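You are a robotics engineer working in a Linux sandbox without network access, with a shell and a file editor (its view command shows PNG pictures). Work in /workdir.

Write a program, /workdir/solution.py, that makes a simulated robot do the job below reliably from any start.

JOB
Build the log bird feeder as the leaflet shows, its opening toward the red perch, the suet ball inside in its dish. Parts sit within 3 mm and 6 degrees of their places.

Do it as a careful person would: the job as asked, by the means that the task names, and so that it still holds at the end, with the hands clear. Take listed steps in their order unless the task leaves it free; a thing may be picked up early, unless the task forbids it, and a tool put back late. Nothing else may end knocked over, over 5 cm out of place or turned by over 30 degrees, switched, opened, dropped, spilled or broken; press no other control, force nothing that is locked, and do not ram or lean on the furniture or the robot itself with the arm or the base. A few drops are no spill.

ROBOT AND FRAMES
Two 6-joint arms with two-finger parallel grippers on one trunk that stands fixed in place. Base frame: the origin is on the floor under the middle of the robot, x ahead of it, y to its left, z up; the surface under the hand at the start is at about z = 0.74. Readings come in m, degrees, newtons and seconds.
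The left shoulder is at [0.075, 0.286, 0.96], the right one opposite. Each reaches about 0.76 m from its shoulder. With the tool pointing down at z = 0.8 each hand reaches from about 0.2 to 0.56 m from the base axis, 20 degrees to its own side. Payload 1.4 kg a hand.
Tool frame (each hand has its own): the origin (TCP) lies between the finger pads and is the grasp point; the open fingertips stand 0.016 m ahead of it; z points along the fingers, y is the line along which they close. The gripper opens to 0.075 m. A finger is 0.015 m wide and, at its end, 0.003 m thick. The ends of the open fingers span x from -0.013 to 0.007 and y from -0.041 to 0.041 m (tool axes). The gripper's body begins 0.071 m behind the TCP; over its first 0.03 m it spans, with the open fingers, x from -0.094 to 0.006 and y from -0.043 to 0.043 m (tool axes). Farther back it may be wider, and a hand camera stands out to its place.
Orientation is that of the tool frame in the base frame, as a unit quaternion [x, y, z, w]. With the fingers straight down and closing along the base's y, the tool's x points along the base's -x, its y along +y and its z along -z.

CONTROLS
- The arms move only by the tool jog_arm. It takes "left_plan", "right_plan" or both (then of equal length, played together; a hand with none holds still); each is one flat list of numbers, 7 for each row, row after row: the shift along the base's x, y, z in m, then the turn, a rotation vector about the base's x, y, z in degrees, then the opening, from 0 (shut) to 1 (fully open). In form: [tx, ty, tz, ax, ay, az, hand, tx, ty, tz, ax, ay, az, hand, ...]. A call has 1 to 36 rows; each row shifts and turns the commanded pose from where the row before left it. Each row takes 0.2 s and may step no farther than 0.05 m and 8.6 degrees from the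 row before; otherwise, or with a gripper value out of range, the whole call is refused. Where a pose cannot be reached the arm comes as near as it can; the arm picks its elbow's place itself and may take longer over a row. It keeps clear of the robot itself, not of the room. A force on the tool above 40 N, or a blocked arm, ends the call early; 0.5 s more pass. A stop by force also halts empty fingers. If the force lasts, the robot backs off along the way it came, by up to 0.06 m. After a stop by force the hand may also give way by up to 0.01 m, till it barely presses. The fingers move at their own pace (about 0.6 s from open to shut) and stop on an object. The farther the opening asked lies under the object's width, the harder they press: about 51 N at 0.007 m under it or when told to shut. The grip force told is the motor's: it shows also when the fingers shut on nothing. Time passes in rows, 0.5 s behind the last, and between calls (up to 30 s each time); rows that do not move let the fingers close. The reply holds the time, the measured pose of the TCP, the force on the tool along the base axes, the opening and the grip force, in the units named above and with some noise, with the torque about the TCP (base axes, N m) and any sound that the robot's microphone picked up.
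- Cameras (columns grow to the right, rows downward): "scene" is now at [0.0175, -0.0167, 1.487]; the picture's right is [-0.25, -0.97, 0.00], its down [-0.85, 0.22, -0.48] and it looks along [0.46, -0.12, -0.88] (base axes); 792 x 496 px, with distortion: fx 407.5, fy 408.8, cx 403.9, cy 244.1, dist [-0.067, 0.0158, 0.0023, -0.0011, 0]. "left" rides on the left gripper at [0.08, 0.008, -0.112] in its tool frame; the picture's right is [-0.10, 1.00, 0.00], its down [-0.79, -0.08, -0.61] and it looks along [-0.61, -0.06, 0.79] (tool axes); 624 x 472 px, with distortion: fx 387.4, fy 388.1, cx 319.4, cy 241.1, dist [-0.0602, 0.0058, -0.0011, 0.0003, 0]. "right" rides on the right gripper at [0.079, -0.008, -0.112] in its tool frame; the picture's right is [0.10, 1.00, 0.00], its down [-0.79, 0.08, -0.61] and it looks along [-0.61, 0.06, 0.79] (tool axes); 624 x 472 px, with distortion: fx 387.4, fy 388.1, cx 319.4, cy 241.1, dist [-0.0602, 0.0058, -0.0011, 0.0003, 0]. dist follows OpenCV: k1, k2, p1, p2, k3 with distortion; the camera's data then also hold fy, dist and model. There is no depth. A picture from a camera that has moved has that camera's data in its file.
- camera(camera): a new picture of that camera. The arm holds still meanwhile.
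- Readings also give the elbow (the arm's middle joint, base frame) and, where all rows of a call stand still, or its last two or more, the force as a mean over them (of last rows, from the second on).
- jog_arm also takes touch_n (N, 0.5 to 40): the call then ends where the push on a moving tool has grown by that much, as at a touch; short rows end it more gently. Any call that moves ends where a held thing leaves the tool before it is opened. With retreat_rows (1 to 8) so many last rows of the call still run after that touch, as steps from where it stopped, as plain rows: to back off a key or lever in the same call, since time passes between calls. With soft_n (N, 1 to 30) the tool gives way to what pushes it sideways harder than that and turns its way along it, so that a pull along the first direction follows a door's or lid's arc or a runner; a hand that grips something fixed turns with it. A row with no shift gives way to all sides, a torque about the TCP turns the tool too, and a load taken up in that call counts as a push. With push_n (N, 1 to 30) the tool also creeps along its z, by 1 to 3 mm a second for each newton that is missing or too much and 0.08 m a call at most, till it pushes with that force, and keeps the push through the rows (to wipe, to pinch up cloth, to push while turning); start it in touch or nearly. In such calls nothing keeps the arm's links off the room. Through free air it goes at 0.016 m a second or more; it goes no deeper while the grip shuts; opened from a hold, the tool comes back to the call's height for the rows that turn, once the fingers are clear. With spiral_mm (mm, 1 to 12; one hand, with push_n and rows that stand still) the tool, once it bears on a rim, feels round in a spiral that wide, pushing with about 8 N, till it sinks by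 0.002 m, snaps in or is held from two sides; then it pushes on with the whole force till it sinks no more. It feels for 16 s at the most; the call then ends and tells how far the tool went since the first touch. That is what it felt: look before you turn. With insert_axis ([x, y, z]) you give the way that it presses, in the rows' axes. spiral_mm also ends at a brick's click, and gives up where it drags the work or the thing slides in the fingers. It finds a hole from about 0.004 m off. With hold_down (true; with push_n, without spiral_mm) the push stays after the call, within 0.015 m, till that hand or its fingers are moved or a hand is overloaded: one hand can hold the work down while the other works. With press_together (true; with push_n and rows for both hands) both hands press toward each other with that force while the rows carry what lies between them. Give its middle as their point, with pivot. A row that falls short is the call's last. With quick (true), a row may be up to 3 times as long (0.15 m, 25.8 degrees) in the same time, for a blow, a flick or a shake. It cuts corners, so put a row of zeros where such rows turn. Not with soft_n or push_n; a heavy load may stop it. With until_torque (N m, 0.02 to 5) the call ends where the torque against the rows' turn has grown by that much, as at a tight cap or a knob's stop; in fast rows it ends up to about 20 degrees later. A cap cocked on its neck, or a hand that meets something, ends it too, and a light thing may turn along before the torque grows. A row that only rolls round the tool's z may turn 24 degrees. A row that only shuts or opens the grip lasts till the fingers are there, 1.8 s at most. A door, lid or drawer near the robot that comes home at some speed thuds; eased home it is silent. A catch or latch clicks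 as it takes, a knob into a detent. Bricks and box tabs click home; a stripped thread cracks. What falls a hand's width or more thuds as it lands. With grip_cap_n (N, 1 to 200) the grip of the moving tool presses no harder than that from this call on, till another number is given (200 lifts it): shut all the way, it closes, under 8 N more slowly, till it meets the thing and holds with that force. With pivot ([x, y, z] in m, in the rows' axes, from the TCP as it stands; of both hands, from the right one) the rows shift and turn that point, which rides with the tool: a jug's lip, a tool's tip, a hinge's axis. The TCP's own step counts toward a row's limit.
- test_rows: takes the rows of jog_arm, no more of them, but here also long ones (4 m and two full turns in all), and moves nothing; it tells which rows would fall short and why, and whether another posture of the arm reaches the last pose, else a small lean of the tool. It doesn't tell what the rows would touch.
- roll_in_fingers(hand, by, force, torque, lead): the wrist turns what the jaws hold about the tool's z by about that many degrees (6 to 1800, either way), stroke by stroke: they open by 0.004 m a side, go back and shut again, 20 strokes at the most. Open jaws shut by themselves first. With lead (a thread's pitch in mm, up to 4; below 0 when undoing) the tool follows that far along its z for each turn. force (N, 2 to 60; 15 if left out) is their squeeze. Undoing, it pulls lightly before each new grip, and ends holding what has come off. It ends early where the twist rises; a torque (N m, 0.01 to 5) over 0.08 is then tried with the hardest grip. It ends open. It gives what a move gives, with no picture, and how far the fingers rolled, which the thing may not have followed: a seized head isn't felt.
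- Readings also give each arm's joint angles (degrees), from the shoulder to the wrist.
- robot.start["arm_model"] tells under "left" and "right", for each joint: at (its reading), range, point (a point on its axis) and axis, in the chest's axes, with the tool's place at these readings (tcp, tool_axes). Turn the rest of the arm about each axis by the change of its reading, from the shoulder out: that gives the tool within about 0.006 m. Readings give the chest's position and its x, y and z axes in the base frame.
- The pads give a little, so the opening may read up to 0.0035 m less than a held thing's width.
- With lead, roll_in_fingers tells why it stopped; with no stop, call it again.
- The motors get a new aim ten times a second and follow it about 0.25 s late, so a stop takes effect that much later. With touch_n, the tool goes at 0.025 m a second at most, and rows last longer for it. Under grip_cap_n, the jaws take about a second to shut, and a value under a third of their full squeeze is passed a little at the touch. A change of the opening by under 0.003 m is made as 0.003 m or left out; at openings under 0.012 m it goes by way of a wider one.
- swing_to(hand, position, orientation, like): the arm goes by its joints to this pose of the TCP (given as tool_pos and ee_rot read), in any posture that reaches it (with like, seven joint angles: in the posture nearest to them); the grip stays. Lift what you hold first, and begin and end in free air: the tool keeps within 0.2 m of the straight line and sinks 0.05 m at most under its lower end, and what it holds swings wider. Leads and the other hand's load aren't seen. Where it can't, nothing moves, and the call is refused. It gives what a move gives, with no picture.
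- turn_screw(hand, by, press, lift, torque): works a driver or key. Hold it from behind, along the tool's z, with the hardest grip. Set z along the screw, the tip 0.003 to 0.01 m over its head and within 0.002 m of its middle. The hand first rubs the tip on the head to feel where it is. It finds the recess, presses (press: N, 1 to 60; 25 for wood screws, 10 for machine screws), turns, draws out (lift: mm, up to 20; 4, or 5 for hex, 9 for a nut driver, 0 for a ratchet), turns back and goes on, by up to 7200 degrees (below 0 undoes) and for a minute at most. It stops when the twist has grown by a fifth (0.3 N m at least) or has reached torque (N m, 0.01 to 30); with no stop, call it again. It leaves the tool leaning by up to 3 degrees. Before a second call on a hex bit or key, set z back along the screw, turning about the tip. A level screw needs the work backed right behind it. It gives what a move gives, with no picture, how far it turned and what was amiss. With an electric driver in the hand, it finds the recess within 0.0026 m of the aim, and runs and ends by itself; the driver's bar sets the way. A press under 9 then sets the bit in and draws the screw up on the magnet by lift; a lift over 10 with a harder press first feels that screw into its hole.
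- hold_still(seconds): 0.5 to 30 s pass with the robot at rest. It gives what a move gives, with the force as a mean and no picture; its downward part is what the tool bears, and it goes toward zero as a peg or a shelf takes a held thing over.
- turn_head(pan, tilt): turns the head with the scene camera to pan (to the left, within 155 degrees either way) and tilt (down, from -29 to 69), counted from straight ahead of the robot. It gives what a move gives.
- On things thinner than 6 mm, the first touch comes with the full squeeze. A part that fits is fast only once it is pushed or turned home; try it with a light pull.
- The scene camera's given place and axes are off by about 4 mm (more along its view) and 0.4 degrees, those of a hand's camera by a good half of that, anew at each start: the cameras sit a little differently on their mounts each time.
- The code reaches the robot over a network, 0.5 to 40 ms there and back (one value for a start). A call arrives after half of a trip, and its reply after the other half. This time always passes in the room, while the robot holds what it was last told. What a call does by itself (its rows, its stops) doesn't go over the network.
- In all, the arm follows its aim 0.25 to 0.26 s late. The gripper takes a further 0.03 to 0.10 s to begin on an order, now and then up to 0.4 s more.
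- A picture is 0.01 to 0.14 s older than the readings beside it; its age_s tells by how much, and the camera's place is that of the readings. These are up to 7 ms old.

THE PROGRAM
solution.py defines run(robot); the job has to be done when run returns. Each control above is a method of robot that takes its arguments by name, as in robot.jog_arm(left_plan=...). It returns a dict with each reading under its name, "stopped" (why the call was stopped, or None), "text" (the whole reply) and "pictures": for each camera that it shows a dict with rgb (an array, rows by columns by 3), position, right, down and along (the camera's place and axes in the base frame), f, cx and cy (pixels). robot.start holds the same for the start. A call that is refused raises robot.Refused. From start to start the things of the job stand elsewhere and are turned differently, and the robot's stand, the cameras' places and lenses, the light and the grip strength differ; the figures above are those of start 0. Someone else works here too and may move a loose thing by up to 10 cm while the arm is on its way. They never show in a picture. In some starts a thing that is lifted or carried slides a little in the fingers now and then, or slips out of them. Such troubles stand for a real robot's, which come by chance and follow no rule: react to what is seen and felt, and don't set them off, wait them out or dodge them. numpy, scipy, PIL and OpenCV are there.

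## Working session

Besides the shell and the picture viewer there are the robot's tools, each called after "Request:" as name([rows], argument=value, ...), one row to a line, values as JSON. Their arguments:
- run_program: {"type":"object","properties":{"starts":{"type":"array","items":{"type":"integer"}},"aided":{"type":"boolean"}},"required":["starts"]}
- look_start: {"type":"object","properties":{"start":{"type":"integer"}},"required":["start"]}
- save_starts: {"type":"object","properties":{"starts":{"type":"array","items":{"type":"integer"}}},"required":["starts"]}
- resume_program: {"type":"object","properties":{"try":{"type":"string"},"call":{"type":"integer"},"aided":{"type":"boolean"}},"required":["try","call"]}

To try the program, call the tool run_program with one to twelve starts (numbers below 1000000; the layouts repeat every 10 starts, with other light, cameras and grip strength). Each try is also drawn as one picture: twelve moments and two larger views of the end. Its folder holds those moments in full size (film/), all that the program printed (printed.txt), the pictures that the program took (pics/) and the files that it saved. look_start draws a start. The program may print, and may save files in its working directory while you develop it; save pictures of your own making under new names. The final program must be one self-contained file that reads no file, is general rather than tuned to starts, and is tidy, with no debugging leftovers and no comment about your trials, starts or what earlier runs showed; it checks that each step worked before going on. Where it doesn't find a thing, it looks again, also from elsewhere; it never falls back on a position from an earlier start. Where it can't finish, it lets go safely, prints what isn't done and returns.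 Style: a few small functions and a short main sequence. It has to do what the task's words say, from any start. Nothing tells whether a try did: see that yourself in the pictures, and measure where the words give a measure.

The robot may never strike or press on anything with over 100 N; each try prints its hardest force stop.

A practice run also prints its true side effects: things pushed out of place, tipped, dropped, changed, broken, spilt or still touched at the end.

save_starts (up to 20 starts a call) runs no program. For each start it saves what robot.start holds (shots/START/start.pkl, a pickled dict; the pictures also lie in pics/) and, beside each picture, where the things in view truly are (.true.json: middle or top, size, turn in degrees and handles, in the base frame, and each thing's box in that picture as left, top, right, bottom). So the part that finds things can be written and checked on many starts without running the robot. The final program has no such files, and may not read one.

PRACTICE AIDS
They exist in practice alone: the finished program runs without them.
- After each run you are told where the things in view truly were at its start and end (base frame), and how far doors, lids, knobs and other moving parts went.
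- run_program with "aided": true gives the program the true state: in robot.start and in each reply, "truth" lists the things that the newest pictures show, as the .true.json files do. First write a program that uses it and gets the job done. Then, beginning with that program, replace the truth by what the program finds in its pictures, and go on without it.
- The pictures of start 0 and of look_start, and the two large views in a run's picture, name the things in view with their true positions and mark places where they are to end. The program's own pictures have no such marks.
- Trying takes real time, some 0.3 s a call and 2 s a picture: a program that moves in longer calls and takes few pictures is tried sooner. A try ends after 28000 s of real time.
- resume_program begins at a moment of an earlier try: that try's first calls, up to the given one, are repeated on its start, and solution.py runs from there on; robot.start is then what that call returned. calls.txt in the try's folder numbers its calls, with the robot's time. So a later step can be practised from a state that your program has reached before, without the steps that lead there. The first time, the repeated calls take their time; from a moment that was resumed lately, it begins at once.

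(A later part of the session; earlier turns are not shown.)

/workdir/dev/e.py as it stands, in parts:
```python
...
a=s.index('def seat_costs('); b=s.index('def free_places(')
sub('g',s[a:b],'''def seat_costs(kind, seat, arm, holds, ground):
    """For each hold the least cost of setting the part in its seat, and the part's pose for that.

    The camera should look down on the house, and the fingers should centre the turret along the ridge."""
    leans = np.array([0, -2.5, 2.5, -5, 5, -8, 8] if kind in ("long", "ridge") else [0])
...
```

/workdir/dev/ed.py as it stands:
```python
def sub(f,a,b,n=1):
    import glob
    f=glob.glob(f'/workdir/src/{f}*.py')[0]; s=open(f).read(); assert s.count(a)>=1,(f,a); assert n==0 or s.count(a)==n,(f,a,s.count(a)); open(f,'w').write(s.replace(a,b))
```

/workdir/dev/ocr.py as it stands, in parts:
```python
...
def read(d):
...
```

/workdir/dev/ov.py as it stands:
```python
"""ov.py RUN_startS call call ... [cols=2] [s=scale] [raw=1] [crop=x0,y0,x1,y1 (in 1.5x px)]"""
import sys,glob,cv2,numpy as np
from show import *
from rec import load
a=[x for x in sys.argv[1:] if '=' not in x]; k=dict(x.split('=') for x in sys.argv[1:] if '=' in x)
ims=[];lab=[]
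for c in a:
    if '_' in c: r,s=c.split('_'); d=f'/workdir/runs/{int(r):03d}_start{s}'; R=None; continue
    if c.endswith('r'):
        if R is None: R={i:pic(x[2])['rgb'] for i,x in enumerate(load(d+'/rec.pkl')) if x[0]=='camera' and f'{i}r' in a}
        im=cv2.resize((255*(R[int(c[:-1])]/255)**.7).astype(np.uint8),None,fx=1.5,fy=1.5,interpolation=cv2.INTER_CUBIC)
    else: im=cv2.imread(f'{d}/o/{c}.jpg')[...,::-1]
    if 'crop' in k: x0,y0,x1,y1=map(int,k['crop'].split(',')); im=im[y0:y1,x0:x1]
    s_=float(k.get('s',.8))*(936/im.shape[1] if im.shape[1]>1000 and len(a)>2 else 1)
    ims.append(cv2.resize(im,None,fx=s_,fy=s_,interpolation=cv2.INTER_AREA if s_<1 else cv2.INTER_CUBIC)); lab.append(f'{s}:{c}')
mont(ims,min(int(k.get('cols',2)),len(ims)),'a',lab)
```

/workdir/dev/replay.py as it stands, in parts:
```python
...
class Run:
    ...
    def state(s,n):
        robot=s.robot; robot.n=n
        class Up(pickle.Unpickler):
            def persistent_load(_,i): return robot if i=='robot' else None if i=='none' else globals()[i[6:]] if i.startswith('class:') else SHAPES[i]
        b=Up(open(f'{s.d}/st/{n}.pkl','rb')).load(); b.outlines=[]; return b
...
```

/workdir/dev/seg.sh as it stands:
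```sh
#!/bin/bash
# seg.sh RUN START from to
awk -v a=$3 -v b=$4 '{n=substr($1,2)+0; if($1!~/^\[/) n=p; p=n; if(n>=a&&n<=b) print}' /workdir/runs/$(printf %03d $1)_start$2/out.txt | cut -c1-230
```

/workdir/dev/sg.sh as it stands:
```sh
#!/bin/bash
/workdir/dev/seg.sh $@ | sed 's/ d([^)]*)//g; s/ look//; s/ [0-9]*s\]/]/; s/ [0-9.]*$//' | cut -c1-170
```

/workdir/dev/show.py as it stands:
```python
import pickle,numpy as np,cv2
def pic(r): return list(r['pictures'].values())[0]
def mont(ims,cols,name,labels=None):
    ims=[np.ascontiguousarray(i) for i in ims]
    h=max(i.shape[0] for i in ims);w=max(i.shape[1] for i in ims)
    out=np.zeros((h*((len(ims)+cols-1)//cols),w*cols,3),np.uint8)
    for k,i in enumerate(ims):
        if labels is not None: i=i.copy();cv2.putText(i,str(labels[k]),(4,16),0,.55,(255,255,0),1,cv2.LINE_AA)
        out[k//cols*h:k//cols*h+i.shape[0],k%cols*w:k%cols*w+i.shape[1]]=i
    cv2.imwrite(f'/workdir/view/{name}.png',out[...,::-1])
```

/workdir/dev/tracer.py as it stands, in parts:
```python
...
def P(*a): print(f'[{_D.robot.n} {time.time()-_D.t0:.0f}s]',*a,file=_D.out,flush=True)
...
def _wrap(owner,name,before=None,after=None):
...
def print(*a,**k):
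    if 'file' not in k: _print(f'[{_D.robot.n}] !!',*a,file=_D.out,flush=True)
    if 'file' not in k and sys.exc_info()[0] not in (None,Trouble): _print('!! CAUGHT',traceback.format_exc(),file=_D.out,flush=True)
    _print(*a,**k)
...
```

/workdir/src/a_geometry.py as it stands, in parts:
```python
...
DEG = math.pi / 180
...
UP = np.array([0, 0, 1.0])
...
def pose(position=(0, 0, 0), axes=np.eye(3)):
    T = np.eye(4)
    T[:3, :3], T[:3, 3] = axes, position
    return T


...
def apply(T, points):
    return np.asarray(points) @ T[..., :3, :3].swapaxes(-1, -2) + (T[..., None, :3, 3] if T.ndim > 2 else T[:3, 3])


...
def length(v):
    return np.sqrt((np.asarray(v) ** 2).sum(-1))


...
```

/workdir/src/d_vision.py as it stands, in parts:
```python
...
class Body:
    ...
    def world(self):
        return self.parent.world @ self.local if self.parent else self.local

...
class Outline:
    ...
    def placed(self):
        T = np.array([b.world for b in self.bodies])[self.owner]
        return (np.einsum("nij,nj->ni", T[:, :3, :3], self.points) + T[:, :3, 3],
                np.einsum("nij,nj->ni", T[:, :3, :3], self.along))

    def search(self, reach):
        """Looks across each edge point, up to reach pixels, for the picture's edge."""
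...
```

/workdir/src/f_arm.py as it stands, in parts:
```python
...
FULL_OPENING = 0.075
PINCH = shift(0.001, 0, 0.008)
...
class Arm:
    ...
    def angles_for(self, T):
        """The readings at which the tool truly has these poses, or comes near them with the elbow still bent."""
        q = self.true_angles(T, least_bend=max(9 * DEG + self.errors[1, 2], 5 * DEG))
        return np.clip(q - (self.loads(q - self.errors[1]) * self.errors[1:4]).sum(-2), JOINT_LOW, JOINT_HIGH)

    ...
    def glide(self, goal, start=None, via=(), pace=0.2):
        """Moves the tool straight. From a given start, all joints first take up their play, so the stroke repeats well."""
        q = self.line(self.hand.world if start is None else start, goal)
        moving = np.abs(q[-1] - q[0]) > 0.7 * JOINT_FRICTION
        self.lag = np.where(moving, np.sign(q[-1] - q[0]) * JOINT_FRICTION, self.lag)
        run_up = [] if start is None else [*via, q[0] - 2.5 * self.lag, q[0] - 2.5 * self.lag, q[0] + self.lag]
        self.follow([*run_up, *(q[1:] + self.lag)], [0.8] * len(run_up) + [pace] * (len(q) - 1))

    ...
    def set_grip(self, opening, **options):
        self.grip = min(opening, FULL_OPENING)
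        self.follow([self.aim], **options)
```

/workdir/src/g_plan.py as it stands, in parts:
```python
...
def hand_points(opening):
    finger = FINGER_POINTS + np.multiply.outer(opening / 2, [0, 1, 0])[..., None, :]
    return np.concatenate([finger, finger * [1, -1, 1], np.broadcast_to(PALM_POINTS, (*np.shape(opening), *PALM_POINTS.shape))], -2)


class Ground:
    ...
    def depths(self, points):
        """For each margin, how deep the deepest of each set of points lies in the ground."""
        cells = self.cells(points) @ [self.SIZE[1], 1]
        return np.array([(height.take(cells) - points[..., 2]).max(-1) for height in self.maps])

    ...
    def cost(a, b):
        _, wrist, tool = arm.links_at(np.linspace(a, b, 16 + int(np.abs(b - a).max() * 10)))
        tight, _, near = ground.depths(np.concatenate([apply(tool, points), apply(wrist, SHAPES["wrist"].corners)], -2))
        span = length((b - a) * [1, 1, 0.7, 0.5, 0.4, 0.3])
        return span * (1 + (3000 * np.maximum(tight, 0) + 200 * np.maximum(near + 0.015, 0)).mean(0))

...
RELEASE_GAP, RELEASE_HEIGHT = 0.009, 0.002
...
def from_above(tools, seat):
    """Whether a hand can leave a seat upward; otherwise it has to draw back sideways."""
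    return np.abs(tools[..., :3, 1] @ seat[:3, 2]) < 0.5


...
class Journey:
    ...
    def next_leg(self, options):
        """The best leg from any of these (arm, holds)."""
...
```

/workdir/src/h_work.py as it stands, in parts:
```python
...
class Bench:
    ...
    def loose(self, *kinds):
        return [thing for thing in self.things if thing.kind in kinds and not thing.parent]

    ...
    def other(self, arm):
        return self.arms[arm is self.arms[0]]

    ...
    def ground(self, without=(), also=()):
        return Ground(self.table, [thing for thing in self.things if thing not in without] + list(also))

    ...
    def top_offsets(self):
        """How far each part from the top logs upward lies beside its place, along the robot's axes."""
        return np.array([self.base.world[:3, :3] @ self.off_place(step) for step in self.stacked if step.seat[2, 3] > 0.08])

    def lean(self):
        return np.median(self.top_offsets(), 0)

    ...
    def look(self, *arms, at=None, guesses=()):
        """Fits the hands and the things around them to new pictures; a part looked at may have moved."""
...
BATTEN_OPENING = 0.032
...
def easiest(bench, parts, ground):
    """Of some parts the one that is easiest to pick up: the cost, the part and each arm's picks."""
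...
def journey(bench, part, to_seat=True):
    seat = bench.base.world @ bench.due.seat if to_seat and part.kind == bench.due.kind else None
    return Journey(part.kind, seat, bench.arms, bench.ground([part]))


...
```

```bash
cd /workdir/dev; export OMP_NUM_THREADS=1; cat > b_.py <<'E'
from ed import sub
sub('h','''def let_go(arm, way, distance=0.045, onto=None):
''','''def roomy_opening(bench, arm):
    """How wide the fingers can open around the held part, so that they leave without brushing it."""
    openings = np.minimum(arm.opening + np.linspace(RELEASE_GAP, 0.03, 8), FULL_OPENING)
    clear = bench.ground([arm.held]).depths(apply(arm.hand.world, hand_points(openings)))[1] < 0
    return max(openings[clear], default=openings[0])


def let_go(arm, opening, way, distance=0.045, onto=None):
''')
sub('h','''    arm.set_grip(arm.opening + RELEASE_GAP)
    arm.glide(pose(way * distance)''','''    arm.set_grip(opening)
    arm.glide(pose(way * distance)''')
sub('h','let_go(arm, UP)','let_go(arm, roomy_opening(bench, arm), UP)')
sub('h','''            return let_go(arm, way if from_above(arm.hand.world, target) else -arm.hand.world[:3, 2], onto=bench.base)
''','''            way_out = way if from_above(arm.hand.world, target) else -arm.hand.world[:3, 2]
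            return let_go(arm, roomy_opening(bench, arm), way_out, onto=bench.base)
''')
sub('h','''    arm.set_grip(BATTEN_OPENING - RELEASE_GAP)
    let_go(arm, way, onto=bench.base)''','''    let_go(arm, BATTEN_OPENING, way, onto=bench.base)''')
sub('h','let_go(giver, -giver.hand.world[:3, 2], 0.06)','let_go(giver, giver.opening + RELEASE_GAP, -giver.hand.world[:3, 2], 0.06)')
sub('g','(np.abs(placed[:, 2, 1]) < 0.6))','(np.abs(placed[:, 2, 1]) < 0.85))')
sub('h','''    elif length(bench.top_offsets()).max() > 0.003:
        print("Not done: a part seems to sit over 3 mm from its place")''','''    elif length(bench.lean()) > 0.0025:
        print("Not done: the house leans, so its top may sit over 3 mm from its place")''')
E
python b_.py; cat >> tracer.py <<'E'
_wrap(None,'let_go',lambda arm,o,*a,**k:P(f'  OPEN {arm.held.kind} +{(o-arm.opening)*1e3:.0f}'))
E
cat > a_.py <<'E'
from replay import *
import re,sys
def desc(T): return f"{np.round(T[:3,3]*1e3)} tilt{math.degrees(math.acos(np.clip(-T[2,2],-1,1))):.0f} lean{math.degrees(math.asin(np.clip(T[2,1],-1,1))):.0f}"
r=Run('34_8002'); b=r.state(531); part=b.loose('ridge')[0]
t=time.time(); c,_,each=easiest(b,[part],b.ground()); print(c,[(a.side,len(p.cost),p.cost[:3],p.width[:3]) for a,p in each],time.time()-t)
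leg=journey(b,part).next_leg(each); print(leg.cost,leg.action,leg.arm.side,leg.hold.width,leg.hold.cost,desc(part.world@leg.hold.approach),desc(part.world@leg.hold.tools),(leg.hold.tools@PINCH)[:3,3]*1e3,leg.arm.angles_for(part.world@leg.hold.approach)/DEG)
txt=open(r.d+'/out.txt').read()
for m in re.finditer(r'\[(\d+) \d+s\]   CHECK',txt):
    n=int(m[1])-2; b=r.state(n-2); arm=b.holder; b.look(arm,b.other(arm)); print(arm.held.kind,round((roomy_opening(b,arm)-arm.opening)*1e3),end=', ')
E
python a_.py; cat > a_.py <<'E'
from replay import *
import re,sys
r=Run(sys.argv[1]); txt=open(r.d+'/out.txt').read(); print()
for m in re.finditer(r'\[(\d+) \d+s\]   CHECK',txt):
    n=int(m[1])-2; b=r.state(n-2); arm=b.holder; b.look(arm,b.other(arm)); print(arm.held.kind,round(arm.opening*1e3),'+',round((roomy_opening(b,arm)-arm.opening)*1e3),end=', ')
E
python a_.py 34_8003;  python a_.py 34_8009; echo; for d in ../runs/034_*; do echo "$(grep -o '\(DOWN\|SEAT\) ball [a-z]* ([0-9 -]*)' $d/out.txt | tr '\n' ' ') $(grep -A30 "SEAT ball" $d/out.txt | grep -A1 CHECK | grep look | head -1 | sed 's/.*err/err/' | cut -c1-20)"; done
```

```text
6.629909571538615 [('left', 300, array([6.63, 6.64, 6.75]), array([0.01, 0.01, 0.01])), ('right', 300, array([7.  , 7.09, 7.12]), array([0.01, 0.01, 0.01]))] 0.5534415245056152
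8.43591344466569 seat left 0.014 7.283344969511499 [495.  49. 906.] tilt51 lean41 [494.  50. 905.] tilt58 lean50 [36.49 -0.   23.29] [-35.71  18.33 117.29 -11.3   -2.36 -60.61]
dish 9, ball 18, cross 30, cross 30, long 30, stub 30, stub 21, cross 30, cross 30, long 30, long 30, gable 30, gable 30, ridge 30, 
dish 53 + 9, ball 41 + 30, cross 17 + 30, cross 17 + 30, long 18 + 30, stub 49 + 26, stub 49 + 26, cross 17 + 30, cross 17 + 30, long 18 + 30, long 18 + 9, gable 18 + 30, gable 17 + 30, ridge 13 + 30, roof 5 + 30, roof 11 + 30, turret 27 + 30, 
dish 52 + 9, ball 41 + 30, cross 17 + 30, cross 17 + 30, long 17 + 30, stub 49 + 26, stub 17 + 9, cross 17 + 30, cross 17 + 30, long 18 + 30, long 17 + 30, gable 17 + 30, gable 17 + 30, ridge 13 + 30, roof 5 + 30, roof 11 + 30, turret 26 + 30, 
SEAT ball right (498 -193 807)  err(1.9 -0.9 -0.2 0.
SEAT ball right (511 -194 805)  err(-1.1 -0.4 -1.0 0
SEAT ball right (504 7 803)  err(0.1 -0.5 -0.8 -0
SEAT ball right (509 -197 804)  err(-1.4 -0.5 -0.0 -
SEAT ball right (506 -204 804)  err(1.8 -1.4 -0.6 -0
SEAT ball right (503 -250 805)  err(-0.6 0.9 -0.8 -0
SEAT ball right (504 -245 802)  err(1.1 -0.5 -0.1 -0
SEAT ball right (505 -200 805)  err(-0.2 -0.4 -0.9 0
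SEAT ball right (496 -149 803)  err(0.5 -1.1 -0.1 0.
SEAT ball right (510 -154 804)  err(0.3 -0.4 -0.2 0.
SEAT ball right (513 0 803)  err(-0.2 1.6 -1.0 -0
SEAT ball right (507 -245 802)  err(-2.0 0.5 -0.2 -0
```

```bash
cd /workdir/dev; cat x5.py resume.json; tail -22 ../runs/034_start8002/calls.txt | tr '\n' ';'; cat build.py
```

```text
"""practice only: resumes an earlier try with its saved bench"""
def dev_run(robot):
    import json
    global Bench
    o=json.load(open('/workdir/dev/resume.json')); key=min(o,key=lambda k:abs(o[k]-robot.start['clock']))
    P('RESUME',key,o[key],robot.start['clock'])
    b=load_state(key,robot); Bench.__init__=lambda s,r:s.__dict__.update(b.__dict__)
    _run(robot)
{"/workdir/runs/029_start6004/st/867.pkl":1651.0,"/workdir/runs/029_start6005/st/768.pkl":1481.6,"/workdir/runs/029_start6012/st/662.pkl":1255.8,"/workdir/runs/029_start6002/st/726.pkl":1377.8}
525 952.4 s camera;526 955.0 s turn_head;527 961.2 s jog_arm;528 961.2 s camera;529 964.7 s jog_arm;530 964.8 s camera;531 971.7 s jog_arm;532 974.9 s camera;533 975.6 s camera;534 976.3 s camera;535 977.0 s camera;536 977.6 s camera;537 978.3 s camera;538 979.0 s camera;539 979.6 s camera;540 980.3 s camera;541 981.0 s camera;542 981.7 s camera;543 982.4 s camera;544 983.1 s camera;545 983.8 s camera;546 984.5 s camera;import glob,sys
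src='\n\n'.join(open(f).read().rstrip('\n')+'\n' for f in sorted(glob.glob('/workdir/src/*.py')))
if 'final' not in sys.argv:
    src+='\n\n'+open('/workdir/dev/tracer.py').read()
    for f in sys.argv[1:]: src+='\n'+open(f).read()
open('/workdir/solution.py','w').write(src); compile(src,'s','exec'); print(src.count('\n'),'lines')
```

```bash
cd /workdir/dev; echo '{"/workdir/runs/034_start8002/st/531.pkl":971.7}' > resume.json; python build.py x5.py
```

```text
2187 lines
```

Request:
resume_program(try="034_start8002", call=531)

```text
start 8002: the program ran to its end; ended at 1800 s after 368 calls; force stops 0; side effects: none; picture: runs/035_start8002/film.png
truly, at the start (base frame, m): pale cross log middle [0.362, -0.058, 0.756], turned -109.0 degrees; pale cross log middle [0.453, 0.165, 0.756], turned 8.0 degrees; pale cross log middle [0.402, 0.546, 0.756], turned -14.0 degrees; pale cross log middle [0.267, 0.232, 0.756], turned 133.0 degrees; long log middle [0.537, -0.148, 0.756], turned 1.0 degrees; long log middle [0.525, -0.186, 0.756], turned -2.0 degrees; long log middle [0.466, -0.54, 0.756], turned -171.0 degrees; corner stub middle [0.246, -0.252, 0.756], turned 153.0 degrees; corner stub middle [0.263, -0.1, 0.756], turned 90.0 degrees; pale gable middle [0.589, 0.303, 0.764], turned -96.0 degrees; pale gable middle [0.501, 0.307, 0.764], turned 124.0 degrees; dark ridge beam middle [0.543, -0.247, 0.762], turned 6.0 degrees; shingle roof panel middle [0.513, 0.434, 0.75], turned 0.0 degrees; shingle roof panel middle [0.464, -0.428, 0.75], turned -173.0 degrees; red bell turret middle [0.708, -0.268, 0.773], turned -37.0 degrees; green feed dish middle [0.622, 0.167, 0.75], turned 100.0 degrees
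truly, at the end (base frame, m): pale cross log middle [0.504, -0.065, 0.789], turned 179.0 degrees; pale cross log middle [0.506, 0.065, 0.789], turned 0.0 degrees; pale cross log middle [0.506, 0.066, 0.825], turned -1.0 degrees; pale cross log middle [0.504, -0.064, 0.825], turned -1.0 degrees; long log middle [0.46, 0.002, 0.843], turned 89.0 degrees; long log middle [0.55, -0.001, 0.807], turned -91.0 degrees; corner stub middle [0.459, -0.064, 0.807], turned 89.0 degrees; corner stub middle [0.461, 0.066, 0.807], turned 89.0 degrees; pale gable middle [0.503, -0.064, 0.869], turned 178.0 degrees; pale gable middle [0.506, 0.065, 0.869], turned 178.0 degrees; dark ridge beam middle [0.505, 0.001, 0.9], turned 89.0 degrees; shingle roof panel middle [0.559, 0.0, 0.882], turned 89.0 degrees; shingle roof panel middle [0.464, -0.428, 0.75], turned -173.0 degrees; red bell turret middle [0.708, -0.268, 0.773], turned -37.0 degrees; green feed dish middle [0.504, -0.002, 0.772], turned -46.0 degrees; suet ball middle [0.506, 0.001, 0.786], turned 68.0 degrees
Trouble: the left arm stopped in row 1 (left hand): the held thing left the tool; the commanded pose is now the measured one
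Trouble: the roof is not where it was
Trouble: the left arm stopped in row 1 (left hand): the held thing left the tool; the commanded pose is now the measured one
Trouble: the left arm stopped in row 1 (left hand): the held thing left the tool; the commanded pose is now the measured one
Trouble: the roof is not where it was
Trouble: the left arm stopped in row 1 (left hand): the held thing left the tool; the commanded pose is now the measured one
Trouble: the right arm stopped in row 1 (right hand): the held thing left the tool; the commanded pose is now the measured one
Trouble: the right arm stopped in row 1 (right hand): the held thing left the tool; the commanded pose is now the measured one
Trouble: the fingers missed the roof
Trouble: the left arm stopped in row 1 (left hand): the held thing left the tool; the commanded pose is now the measured one
Trouble: the roof is not where it was
Not done: roof, roof, turret
```

```bash
cd /workdir/dev; ls ../runs | tail -3; grep -v "seats\|  look " ../runs/035_start8002/out.txt | cut -c1-200 | head -90
```

```text
034_start8012
034_start8016
035_start8002
[0 0s] RESUME /workdir/runs/034_start8002/st/531.pkl 971.7 971.7
[1 1s] survey True 19 gone [] new []
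[1 1s] === STEP 13 ridge
[1 2s] PICK ridge left (497 49 906) tilt48 lean36 c6.8 at(36 -0 23) w14 o51 mis14 q(-33 19 113 -4 -9 -62)
[7 21s]   shut 13.3 54.6 F(-3 1 -0)
[9 25s] DOWN ridge left (333 117 769) tilt32 lean0 q(-47 31 117 36 33 102)
[13 41s]   OPEN ridge +30
[17 47s] survey True 19 gone [] new []
[17 47s] === STEP 13 ridge
[17 47s] PICK ridge left (343 130 770) tilt32 lean0 c1.3 at(21 -0 22) w14 o32 mis0 q(-43 30 118 33 32 98)
[23 58s]   shut 13.3 52.9 F(-1 0 3)
[25 62s] SEAT ridge left (506 34 909) tilt31 lean1 q(-28 46 55 58 -26 -60)
[44 111s]   OPEN ridge +30
[46 117s]   CHECK
[52 127s] HOUSE c2(0.7 -0.3) c3(0.6 -0.1) l4(1.0 -0.1) s5(1.7 0.2) s6(1.5 0.2) c7(2.2 -0.2) c8(2.1 0.0) l9(2.2 -0.3) l10(2.7 -0.4) g11(3.5 -0.3) g12(3.6 0.0) r13(3.7 -0.9)
[55 133s] survey True 19 gone [] new []
[55 133s] === STEP 14 roof
[55 134s] PICK roof left (501 429 767) tilt10 lean0 c1.7 at(-12 -13 19) w12 o30 mis0 q(14 49 83 35 -1 -15)
[63 146s]   shut 11.2 54.1 F(2 -1 3)
[65 149s] taker (336 -41 984) tilt47 lean38 (45 -16 129 18 -17 -76) at (-91 20 3)
[65 149s] HAND roof left (408 -2 935) tilt42 lean-8 q(-25 39 77 57 -41 80)
[69 175s]   REFIT roof (5.5 -0.0 5.4 -0.0 -18.0 0.0)
[80 251s]   shut 5.3 54.2 F(-2 -2 2)
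[80 251s]   OPEN roof +9
[85 289s] === STEP 14 roof
[85 289s] SEAT roof right (538 -90 887) tilt81 lean64 q(4 50 106 -49 65 -97)
[104 356s]   OPEN roof +27
[106 365s]   CHECK
[112 380s] HOUSE c2(1.0 -0.2) c3(0.3 -0.0) l4(1.0 0.1) s5(1.8 0.4) s6(1.0 0.8) c7(2.5 1.0) c8(1.4 1.1) l9(1.1 -0.0) l10(1.7 1.9) g11(1.6 0.4) g12(1.4 2.0) r13(1.0 0.8)
[115 388s] survey True 19 gone [] new [('roof', '(675 -9 740)', np.float64(1.0))]
[120 410s]   LOCATE roof None 2s
[125 420s]   LOCATE roof ('(580 10 874)', 'up', '(-0.0 -0.4 0.9)', 'propped') 3s
[125 420s] === STEP 14 roof
[125 421s] PICK roof left (570 59 895) tilt49 lean-21 c10.6 at(-44 -13 20) w12 o48 mis30 q(-17 50 60 35 -39 -21)
[132 439s]   ROBOT jog_arm {'stopped': 'stopped in row 1 (left hand): the held thing left the tool; the commanded pose is now the measured one', 'stopped in row 1 (left hand)': 'the held thing left th
[133] !! Trouble: the left arm stopped in row 1 (left hand): the held thing left the tool; the commanded pose is now the measured one
[137 450s] survey True 19 gone [] new []
[137 450s] === STEP 14 roof
[137 451s] PICK roof left (575 65 888) tilt66 lean-23 c6.8 at(-49 -13 20) w12 o39 mis10 q(-12 60 50 40 -63 -39)
[139] !! Trouble: the roof is not where it was
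[143 463s] survey True 19 gone [] new [('roof', '(700 29 740)', np.float64(1.0))]
[148 480s]   LOCATE roof ('(580 6 869)', 'up', '(0.0 -0.5 0.9)', 'propped') 2s
[148 480s] === STEP 14 roof
[148 480s] PICK roof left (575 57 890) tilt54 lean-30 c11.6 at(-44 -13 20) w12 o48 mis27 q(-15 61 43 47 -49 -21)
[159 506s]   ROBOT jog_arm {'stopped': 'stopped in row 1 (left hand): the held thing left the tool; the commanded pose is now the measured one', 'stopped in row 1 (left hand)': 'the held thing left th
[160] !! Trouble: the left arm stopped in row 1 (left hand): the held thing left the tool; the commanded pose is now the measured one
[164 516s] survey True 19 gone [] new []
[164 516s] === STEP 14 roof
[164 517s] PICK roof left (576 59 888) tilt54 lean-27 c11.4 at(-44 -13 20) w12 o41 mis24 q(-15 63 38 51 -49 -27)
[178 547s]   ROBOT jog_arm {'stopped': 'stopped in row 1 (left hand): the held thing left the tool; the commanded pose is now the measured one', 'stopped in row 1 (left hand)': 'the held thing left th
[179] !! Trouble: the left arm stopped in row 1 (left hand): the held thing left the tool; the commanded pose is now the measured one
[183 559s] survey True 19 gone [] new []
[183 559s] === STEP 14 roof
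[183 560s] PICK roof right (575 -40 889) tilt60 lean27 c8.5 at(43 -13 20) w12 o52 mis18 q(14 59 50 39 55 25)
[185] !! Trouble: the roof is not where it was
[189 573s] survey True 19 gone [] new [('roof', '(673 -10 740)', np.float64(1.0))]
[194 597s]   LOCATE roof ('(579 9 869)', 'up', '(0.0 -0.5 0.9)', 'propped') 3s
[194 597s] === STEP 14 roof
[194 597s] PICK roof left (572 59 890) tilt54 lean-31 c13.4 at(-44 -13 20) w12 o38 mis26 q(-15 62 41 46 -49 -20)
[202 620s]   ROBOT jog_arm {'stopped': 'stopped in row 1 (left hand): the held thing left the tool; the commanded pose is now the measured one', 'stopped in row 1 (left hand)': 'the held thing left th
[203] !! Trouble: the left arm stopped in row 1 (left hand): the held thing left the tool; the commanded pose is now the measured one
[207 634s] survey True 19 gone [] new []
[207 634s] === STEP 14 roof
[207 634s] PICK roof right (573 -41 888) tilt61 lean24 c8.5 at(43 -13 20) w12 o43 mis18 q(14 55 57 33 55 26)
[212 650s]   ROBOT jog_arm {'stopped': 'stopped in row 1 (right hand): the held thing left the tool; the commanded pose is now the measured one', 'stopped in row 1 (right hand)': 'the held thing left 
[213] !! Trouble: the right arm stopped in row 1 (right hand): the held thing left the tool; the commanded pose is now the measured one
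[217 661s] survey True 19 gone [] new []
[217 661s] === STEP 14 roof
[217 662s] PICK roof right (572 -41 889) tilt62 lean26 c9.5 at(43 -13 20) w12 o57 mis22 q(13 51 66 23 53 17)
[223 677s]   ROBOT jog_arm {'stopped': 'stopped in row 1 (right hand): the held thing left the tool; the commanded pose is now the measured one', 'stopped in row 1 (right hand)': 'the held thing left 
[224] !! Trouble: the right arm stopped in row 1 (right hand): the held thing left the tool; the commanded pose is now the measured one
[228 690s] survey True 19 gone [] new []
[228 691s] === STEP 14 roof
[228 691s] PICK roof left (576 59 889) tilt51 lean-22 c11.8 at(-44 -13 20) w12 o42 mis24 q(-16 61 41 51 -46 -32)
[243] !! Trouble: the fingers missed the roof
[247 726s] survey True 19 gone [] new []
[247 726s] === STEP 14 roof
[247 727s] PICK roof left (574 58 891) tilt51 lean-24 c13.7 at(-44 -13 20) w12 o41 mis25 q(-16 61 41 48 -45 -27)
[253 745s]   ROBOT jog_arm {'stopped': 'stopped in row 1 (left hand): the held thing left the tool; the commanded pose is now the measured one', 'stopped in row 1 (left hand)': 'the held thing left th
[254] !! Trouble: the left arm stopped in row 1 (left hand): the held thing left the tool; the commanded pose is now the measured one
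[258 756s] survey True 19 gone [] new []
[258 756s] === STEP 14 roof
[258 757s] PICK roof right (574 -24 890) tilt56 lean16 c9.8 at(26 -13 21) w12 o31 mis16 q(17 59 47 43 51 35)
[273 798s]   shut 13.3 44.1 F(-6 -4 4)
[275 807s]   REFIT roof (0.6 0.0 -1.7 0.0 -0.2 -0.0)
[275 807s] DOWN roof right (298 318 769) tilt55 lean-0 q(68 64 68 -12 9 4)
[277 820s]   REFIT roof (-8.3 -0.0 -2.6 -0.0 3.9 0.0)
[280 825s]   OPEN roof +9
[285 834s] survey True 19 gone ['roof'] new [('roof', '(296 347 740)', np.float64(1.0))]
[290 846s]   LOCATE roof ('(295 351 747)', 'up', '(0.0 -0.0 1.0)', 'propped') 3s
```

```bash
cd /workdir/dev; export OMP_NUM_THREADS=1; bash sg.sh 35 8002 85 115 | cut -c1-250; grep -v "seats\|  look \|survey True 19 gone .. new ..$" ../runs/035_start8002/out.txt | cut -c1-220 | tail -22; python ov.py 35_8002 104 104b 108 108b 112 112b cols=3 s=0.55
```

```text
[85] === STEP 14 roof
[85] SEAT roof right (538 -90 887) tilt81 lean64 q(4 50 106 -49 65 -97)
[89]   rl sup.37/.52 part.29/127,.49/113 pinch(0.9 0.1 -1.0 0.4 -0.2 0.1) err(-0.2 -5.5 53.7 -0.2 -0.6 -2.0) F(-4 -1 1)
[92]   rl sup.27/.53 part.27/127,.51/139 pinch(1.0 0.1 -1.4 0.4 0.1 0.1) err(0.9 -4.4 24.1 0.8 -0.7 -0.4) F(-0 -1 2)
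[95]   rl sup.28/.51 part.29/115,.51/143 pinch(1.2 0.1 -1.8 0.5 0.2 0.1) err(0.7 -0.5 15.0 -0.1 -0.0 0.1) F(1 0 2)
[98]   rl sup.27/.52 part.28/127,.51/143 pinch(1.3 0.1 -1.9 0.4 0.2 0.1) err(-0.2 -2.2 15.2 -0.1 0.3 0.1) F(1 -1 2)
[101]   rl sup.28/.55 part.40/62,.52/131 pinch(1.2 0.1 -2.2 0.4 0.2 0.1) err(-0.4 -2.0 6.4 0.1 -0.2 0.3) F(1 -0 1)
[104]   rl sup.23/.54 part.29/33,.59/108 pinch(1.7 0.1 -1.9 0.3 -0.0 0.1) err(-0.5 -0.6 1.1 0.2 -0.3 -0.0) F(0 -1 2)
[104]   OPEN roof +27
[106]   CHECK
[108]   rl sup.23/.55 part.36/58,.62/106 err(-0.6 -2.4 1.1 0.6 -0.1 0.1) F(4 1 -4)
[112]   rl sup.38/.43 part.11/40,.27/8 err(2.0 -4.4 2.2 0.2 0.1 0.2) F(4 1 -0)
[112] HOUSE c2(1.0 -0.2) c3(0.3 -0.0) l4(1.0 0.1) s5(1.8 0.4) s6(1.0 0.8) c7(2.5 1.0) c8(1.4 1.1) l9(1.1 -0.0) l10(1.7 1.9) g11(1.6 0.4) g12(1.4 2.0) r13(1.0 0.8)
[115]   seats 0:0.00/0 1:0.05/1 2:0.63/5 3:0.61/5 4:0.29/5 5:0.49/5 6:0.39/5 7:0.65/4 8:0.72/4 9:0.03/0 10:0.67/23 11:0.53/20 12:0.52/22 13:0.53/41
[115] survey True 19 gone [] new [('roof', '(675 -9 740)', np.float64(1.0))]
[290 847s] === STEP 14 roof
[290 847s] PICK roof left (299 301 764) tilt6 lean-0 c1.6 at(-48 -13 19) w12 o35 mis0 q(3 13 146 15 7 74)
[296 857s]   shut 11.2 53.9 F(-1 -1 -0)
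[298 861s] taker (341 -50 991) tilt46 lean38 (42 -16 128 19 -14 -74) at (-98 10 3)
[298 861s] HAND roof left (394 -16 964) tilt48 lean-8 q(-27 38 76 60 -47 80)
[302 884s]   REFIT roof (2.1 0.0 -0.8 0.0 -6.8 0.0)
[310 933s]   shut 5.3 53.4 F(-3 -0 0)
[310 933s]   OPEN roof +9
[315 963s] === STEP 14 roof
[315 963s] SEAT roof right (543 -100 883) tilt82 lean64 q(3 52 103 -47 66 -95)
[341 1047s]   OPEN roof +24
[343 1056s]   CHECK
[349 1070s] HOUSE c2(0.5 0.2) c3(-0.3 0.4) l4(-0.0 0.0) s5(1.1 0.8) s6(-0.7 1.3) c7(1.7 1.3) c8(-0.6 1.6) l9(-0.3 -0.4) l10(0.2 2.4) g11(1.1 0.5) g12(-0.5 1.8) r13(0.3 0.5)
[352 1078s] survey True 19 gone [] new [('roof', '(700 29 740)', np.float64(1.0))]
[357 1095s]   LOCATE roof ('(571 10 870)', 'up', '(0.0 0.5 0.9)', 'propped') 3s
[357 1095s] === STEP 14 roof
[357 1095s] PICK roof right (587 -47 875) tilt69 lean27 c9.1 at(-49 -13 20) w12 o41 mis11 q(11 66 44 39 66 32)
[359] !! Trouble: the roof is not where it was
[363 1108s] survey True 19 gone [] new [('roof', '(700 29 740)', np.float64(1.0))]
[368 1124s]   LOCATE roof ('(381 615 792)', 'up', '(0.4 -0.4 -0.8)', 'propped') 2s
[368] !! Not done: roof, roof, turret
[368 1124s] END robot 926s cpu 199s
```

View /workdir/view/a.png

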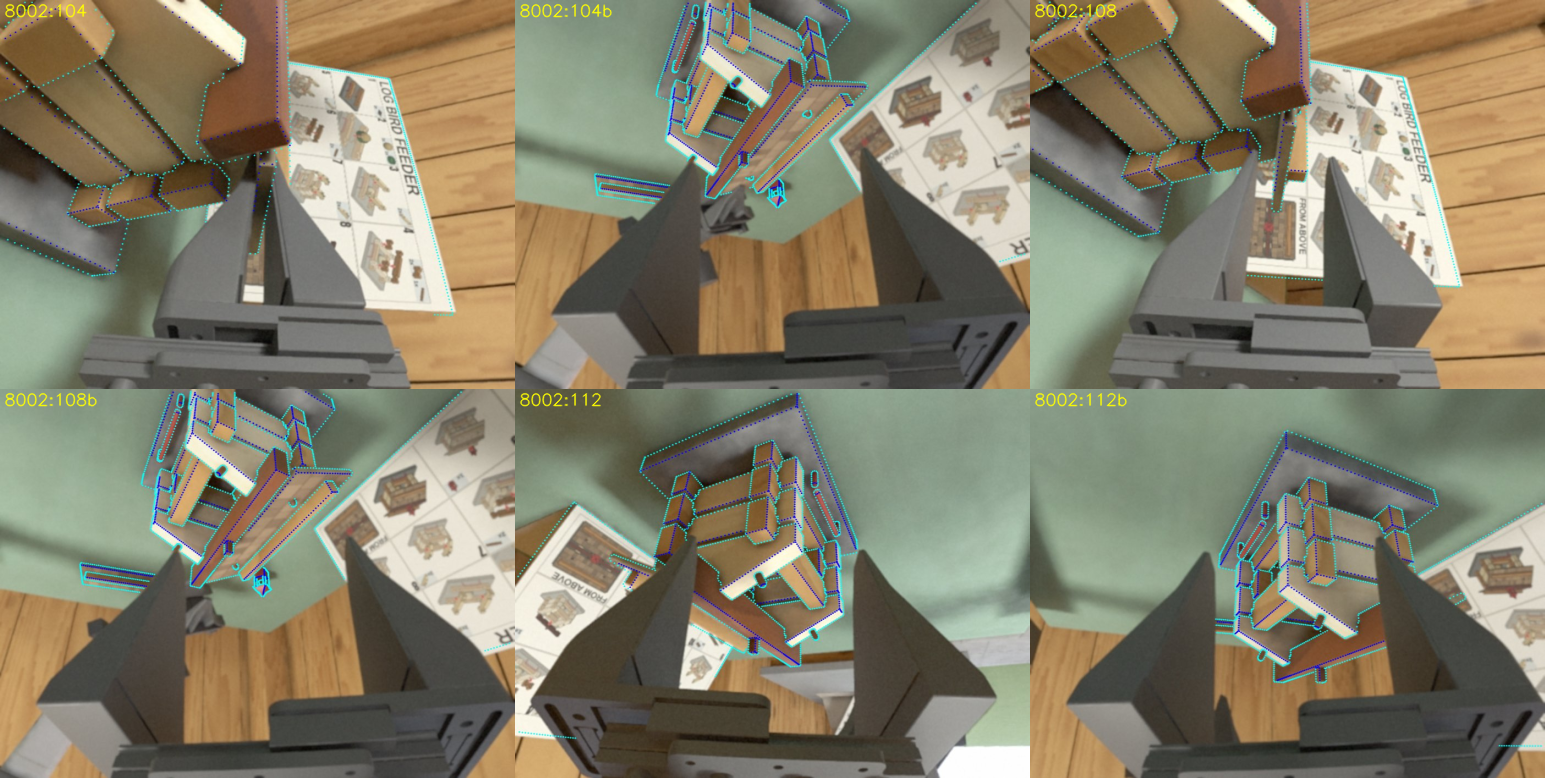

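```bash
cd /workdir/dev; cat > a_.py <<'E'
import re,glob,numpy as np,collections
A=collections.defaultdict(list);H=collections.defaultdict(list)
for f in sorted(glob.glob('/workdir/runs/0[23][3489]_*/out.txt')):
    if f[14:17] not in('028','029','033','034'): continue
    L=[l for l in open(f) if 'REFIT' not in l]; step=None
    for i,l in enumerate(L):
        if m:=re.search(r'=== STEP (\d+) (\w+)',l): step=(int(m[1]),m[2])
        if 'STRAIGHTEN' in l: step=(17,'straighten')
        def sup(l):
            m=re.search(r'part([.\d]+)/(\d+),([.\d]+)/(\d+)',l); a,b,c,d=map(float,m.groups()); return (a*b+c*d)/(b+d+1e-6),b+d
        if 'CHECK' in l and 'look' in L[i+1]: A[step].append((round(sup(L[i+1])[0],2),f[15:17]+'_'+f[23:27]))
        if 'HOUSE' in l: H[step].append((round(sup(L[i-1])[0],2),int(sup(L[i-1])[1])))
for k in sorted(A): print(k,len(A[k]),np.median([a for a,_ in A[k]]),sorted(A[k])[:3],'| house',sorted(H[k])[:4])
E
python a_.py
```

```text
(0, 'dish') 48 0.63 [(0.48, '34_8005'), (0.55, '29_6005'), (0.55, '34_8016')] | house []
(1, 'ball') 46 0.44 [(0.14, '28_5000'), (0.15, '29_6007'), (0.19, '29_6005')] | house []
(2, 'cross') 47 0.66 [(0.42, '28_5000'), (0.43, '29_6005'), (0.44, '34_8004')] | house [(0.54, 140), (0.57, 149), (0.57, 150), (0.57, 152)]
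(3, 'cross') 47 0.63 [(0.28, '29_6005'), (0.44, '33_7005'), (0.45, '34_8004')] | house [(0.46, 147), (0.54, 151), (0.54, 153), (0.54, 153)]
(4, 'long') 47 0.71 [(0.51, '29_6012'), (0.53, '33_7012'), (0.53, '34_8008')] | house [(0.58, 107), (0.63, 118), (0.63, 118), (0.65, 117)]
(5, 'stub') 47 0.69 [(0.42, '33_7015'), (0.44, '33_7005'), (0.51, '28_5005')] | house [(0.53, 70), (0.55, 71), (0.59, 69), (0.59, 70)]
(6, 'stub') 49 0.56 [(0.34, '29_6005'), (0.37, '34_8005'), (0.38, '34_8016')] | house [(0.43, 63), (0.47, 62), (0.49, 63), (0.49, 64)]
(7, 'cross') 47 0.63 [(0.3, '28_5013'), (0.4, '34_8004'), (0.5, '34_8000')] | house [(0.43, 107), (0.55, 108), (0.56, 107), (0.56, 119)]
(8, 'cross') 47 0.64 [(0.25, '29_6005'), (0.38, '28_5000'), (0.45, '28_5013')] | house [(0.47, 124), (0.48, 123), (0.49, 119), (0.51, 114)]
(9, 'long') 47 0.7 [(0.46, '29_6012'), (0.5, '33_7012'), (0.55, '29_6002')] | house [(0.53, 108), (0.57, 103), (0.58, 101), (0.6, 104)]
(10, 'long') 47 0.67 [(0.38, '29_6001'), (0.4, '28_5000'), (0.43, '34_8003')] | house [(0.22, 148), (0.5, 154), (0.51, 154), (0.53, 155)]
(11, 'gable') 51 0.66 [(0.43, '29_6007'), (0.45, '34_8007'), (0.47, '29_6000')] | house [(0.56, 144), (0.57, 131), (0.58, 125), (0.59, 125)]
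(12, 'gable') 47 0.66 [(0.37, '29_6005'), (0.46, '28_5013'), (0.51, '34_8004')] | house [(0.47, 121), (0.47, 123), (0.48, 123), (0.48, 125)]
(13, 'ridge') 48 0.72 [(0.22, '34_8002'), (0.39, '28_5003'), (0.57, '33_7002')] | house [(0.2, 66), (0.47, 135), (0.49, 128), (0.49, 135)]
(14, 'roof') 45 0.52 [(0.45, '29_6004'), (0.46, '34_8016'), (0.47, '28_5019')] | house [(0.34, 47), (0.41, 62), (0.41, 67), (0.45, 68)]
(15, 'roof') 46 0.535 [(0.42, '33_7004'), (0.43, '28_5004'), (0.44, '33_7008')] | house [(0.37, 285), (0.37, 308), (0.38, 290), (0.39, 296)]
(16, 'turret') 46 0.66 [(0.04, '28_5000'), (0.56, '29_6001'), (0.6, '28_5013')] | house [(0.36, 110), (0.36, 135), (0.37, 105), (0.4, 94)]
(17, 'straighten') 36 0.54 [(0.46, '33_7008'), (0.48, '33_7002'), (0.49, '34_8012')] | house [(0.4, 293), (0.41, 293), (0.41, 301), (0.42, 296)]
```

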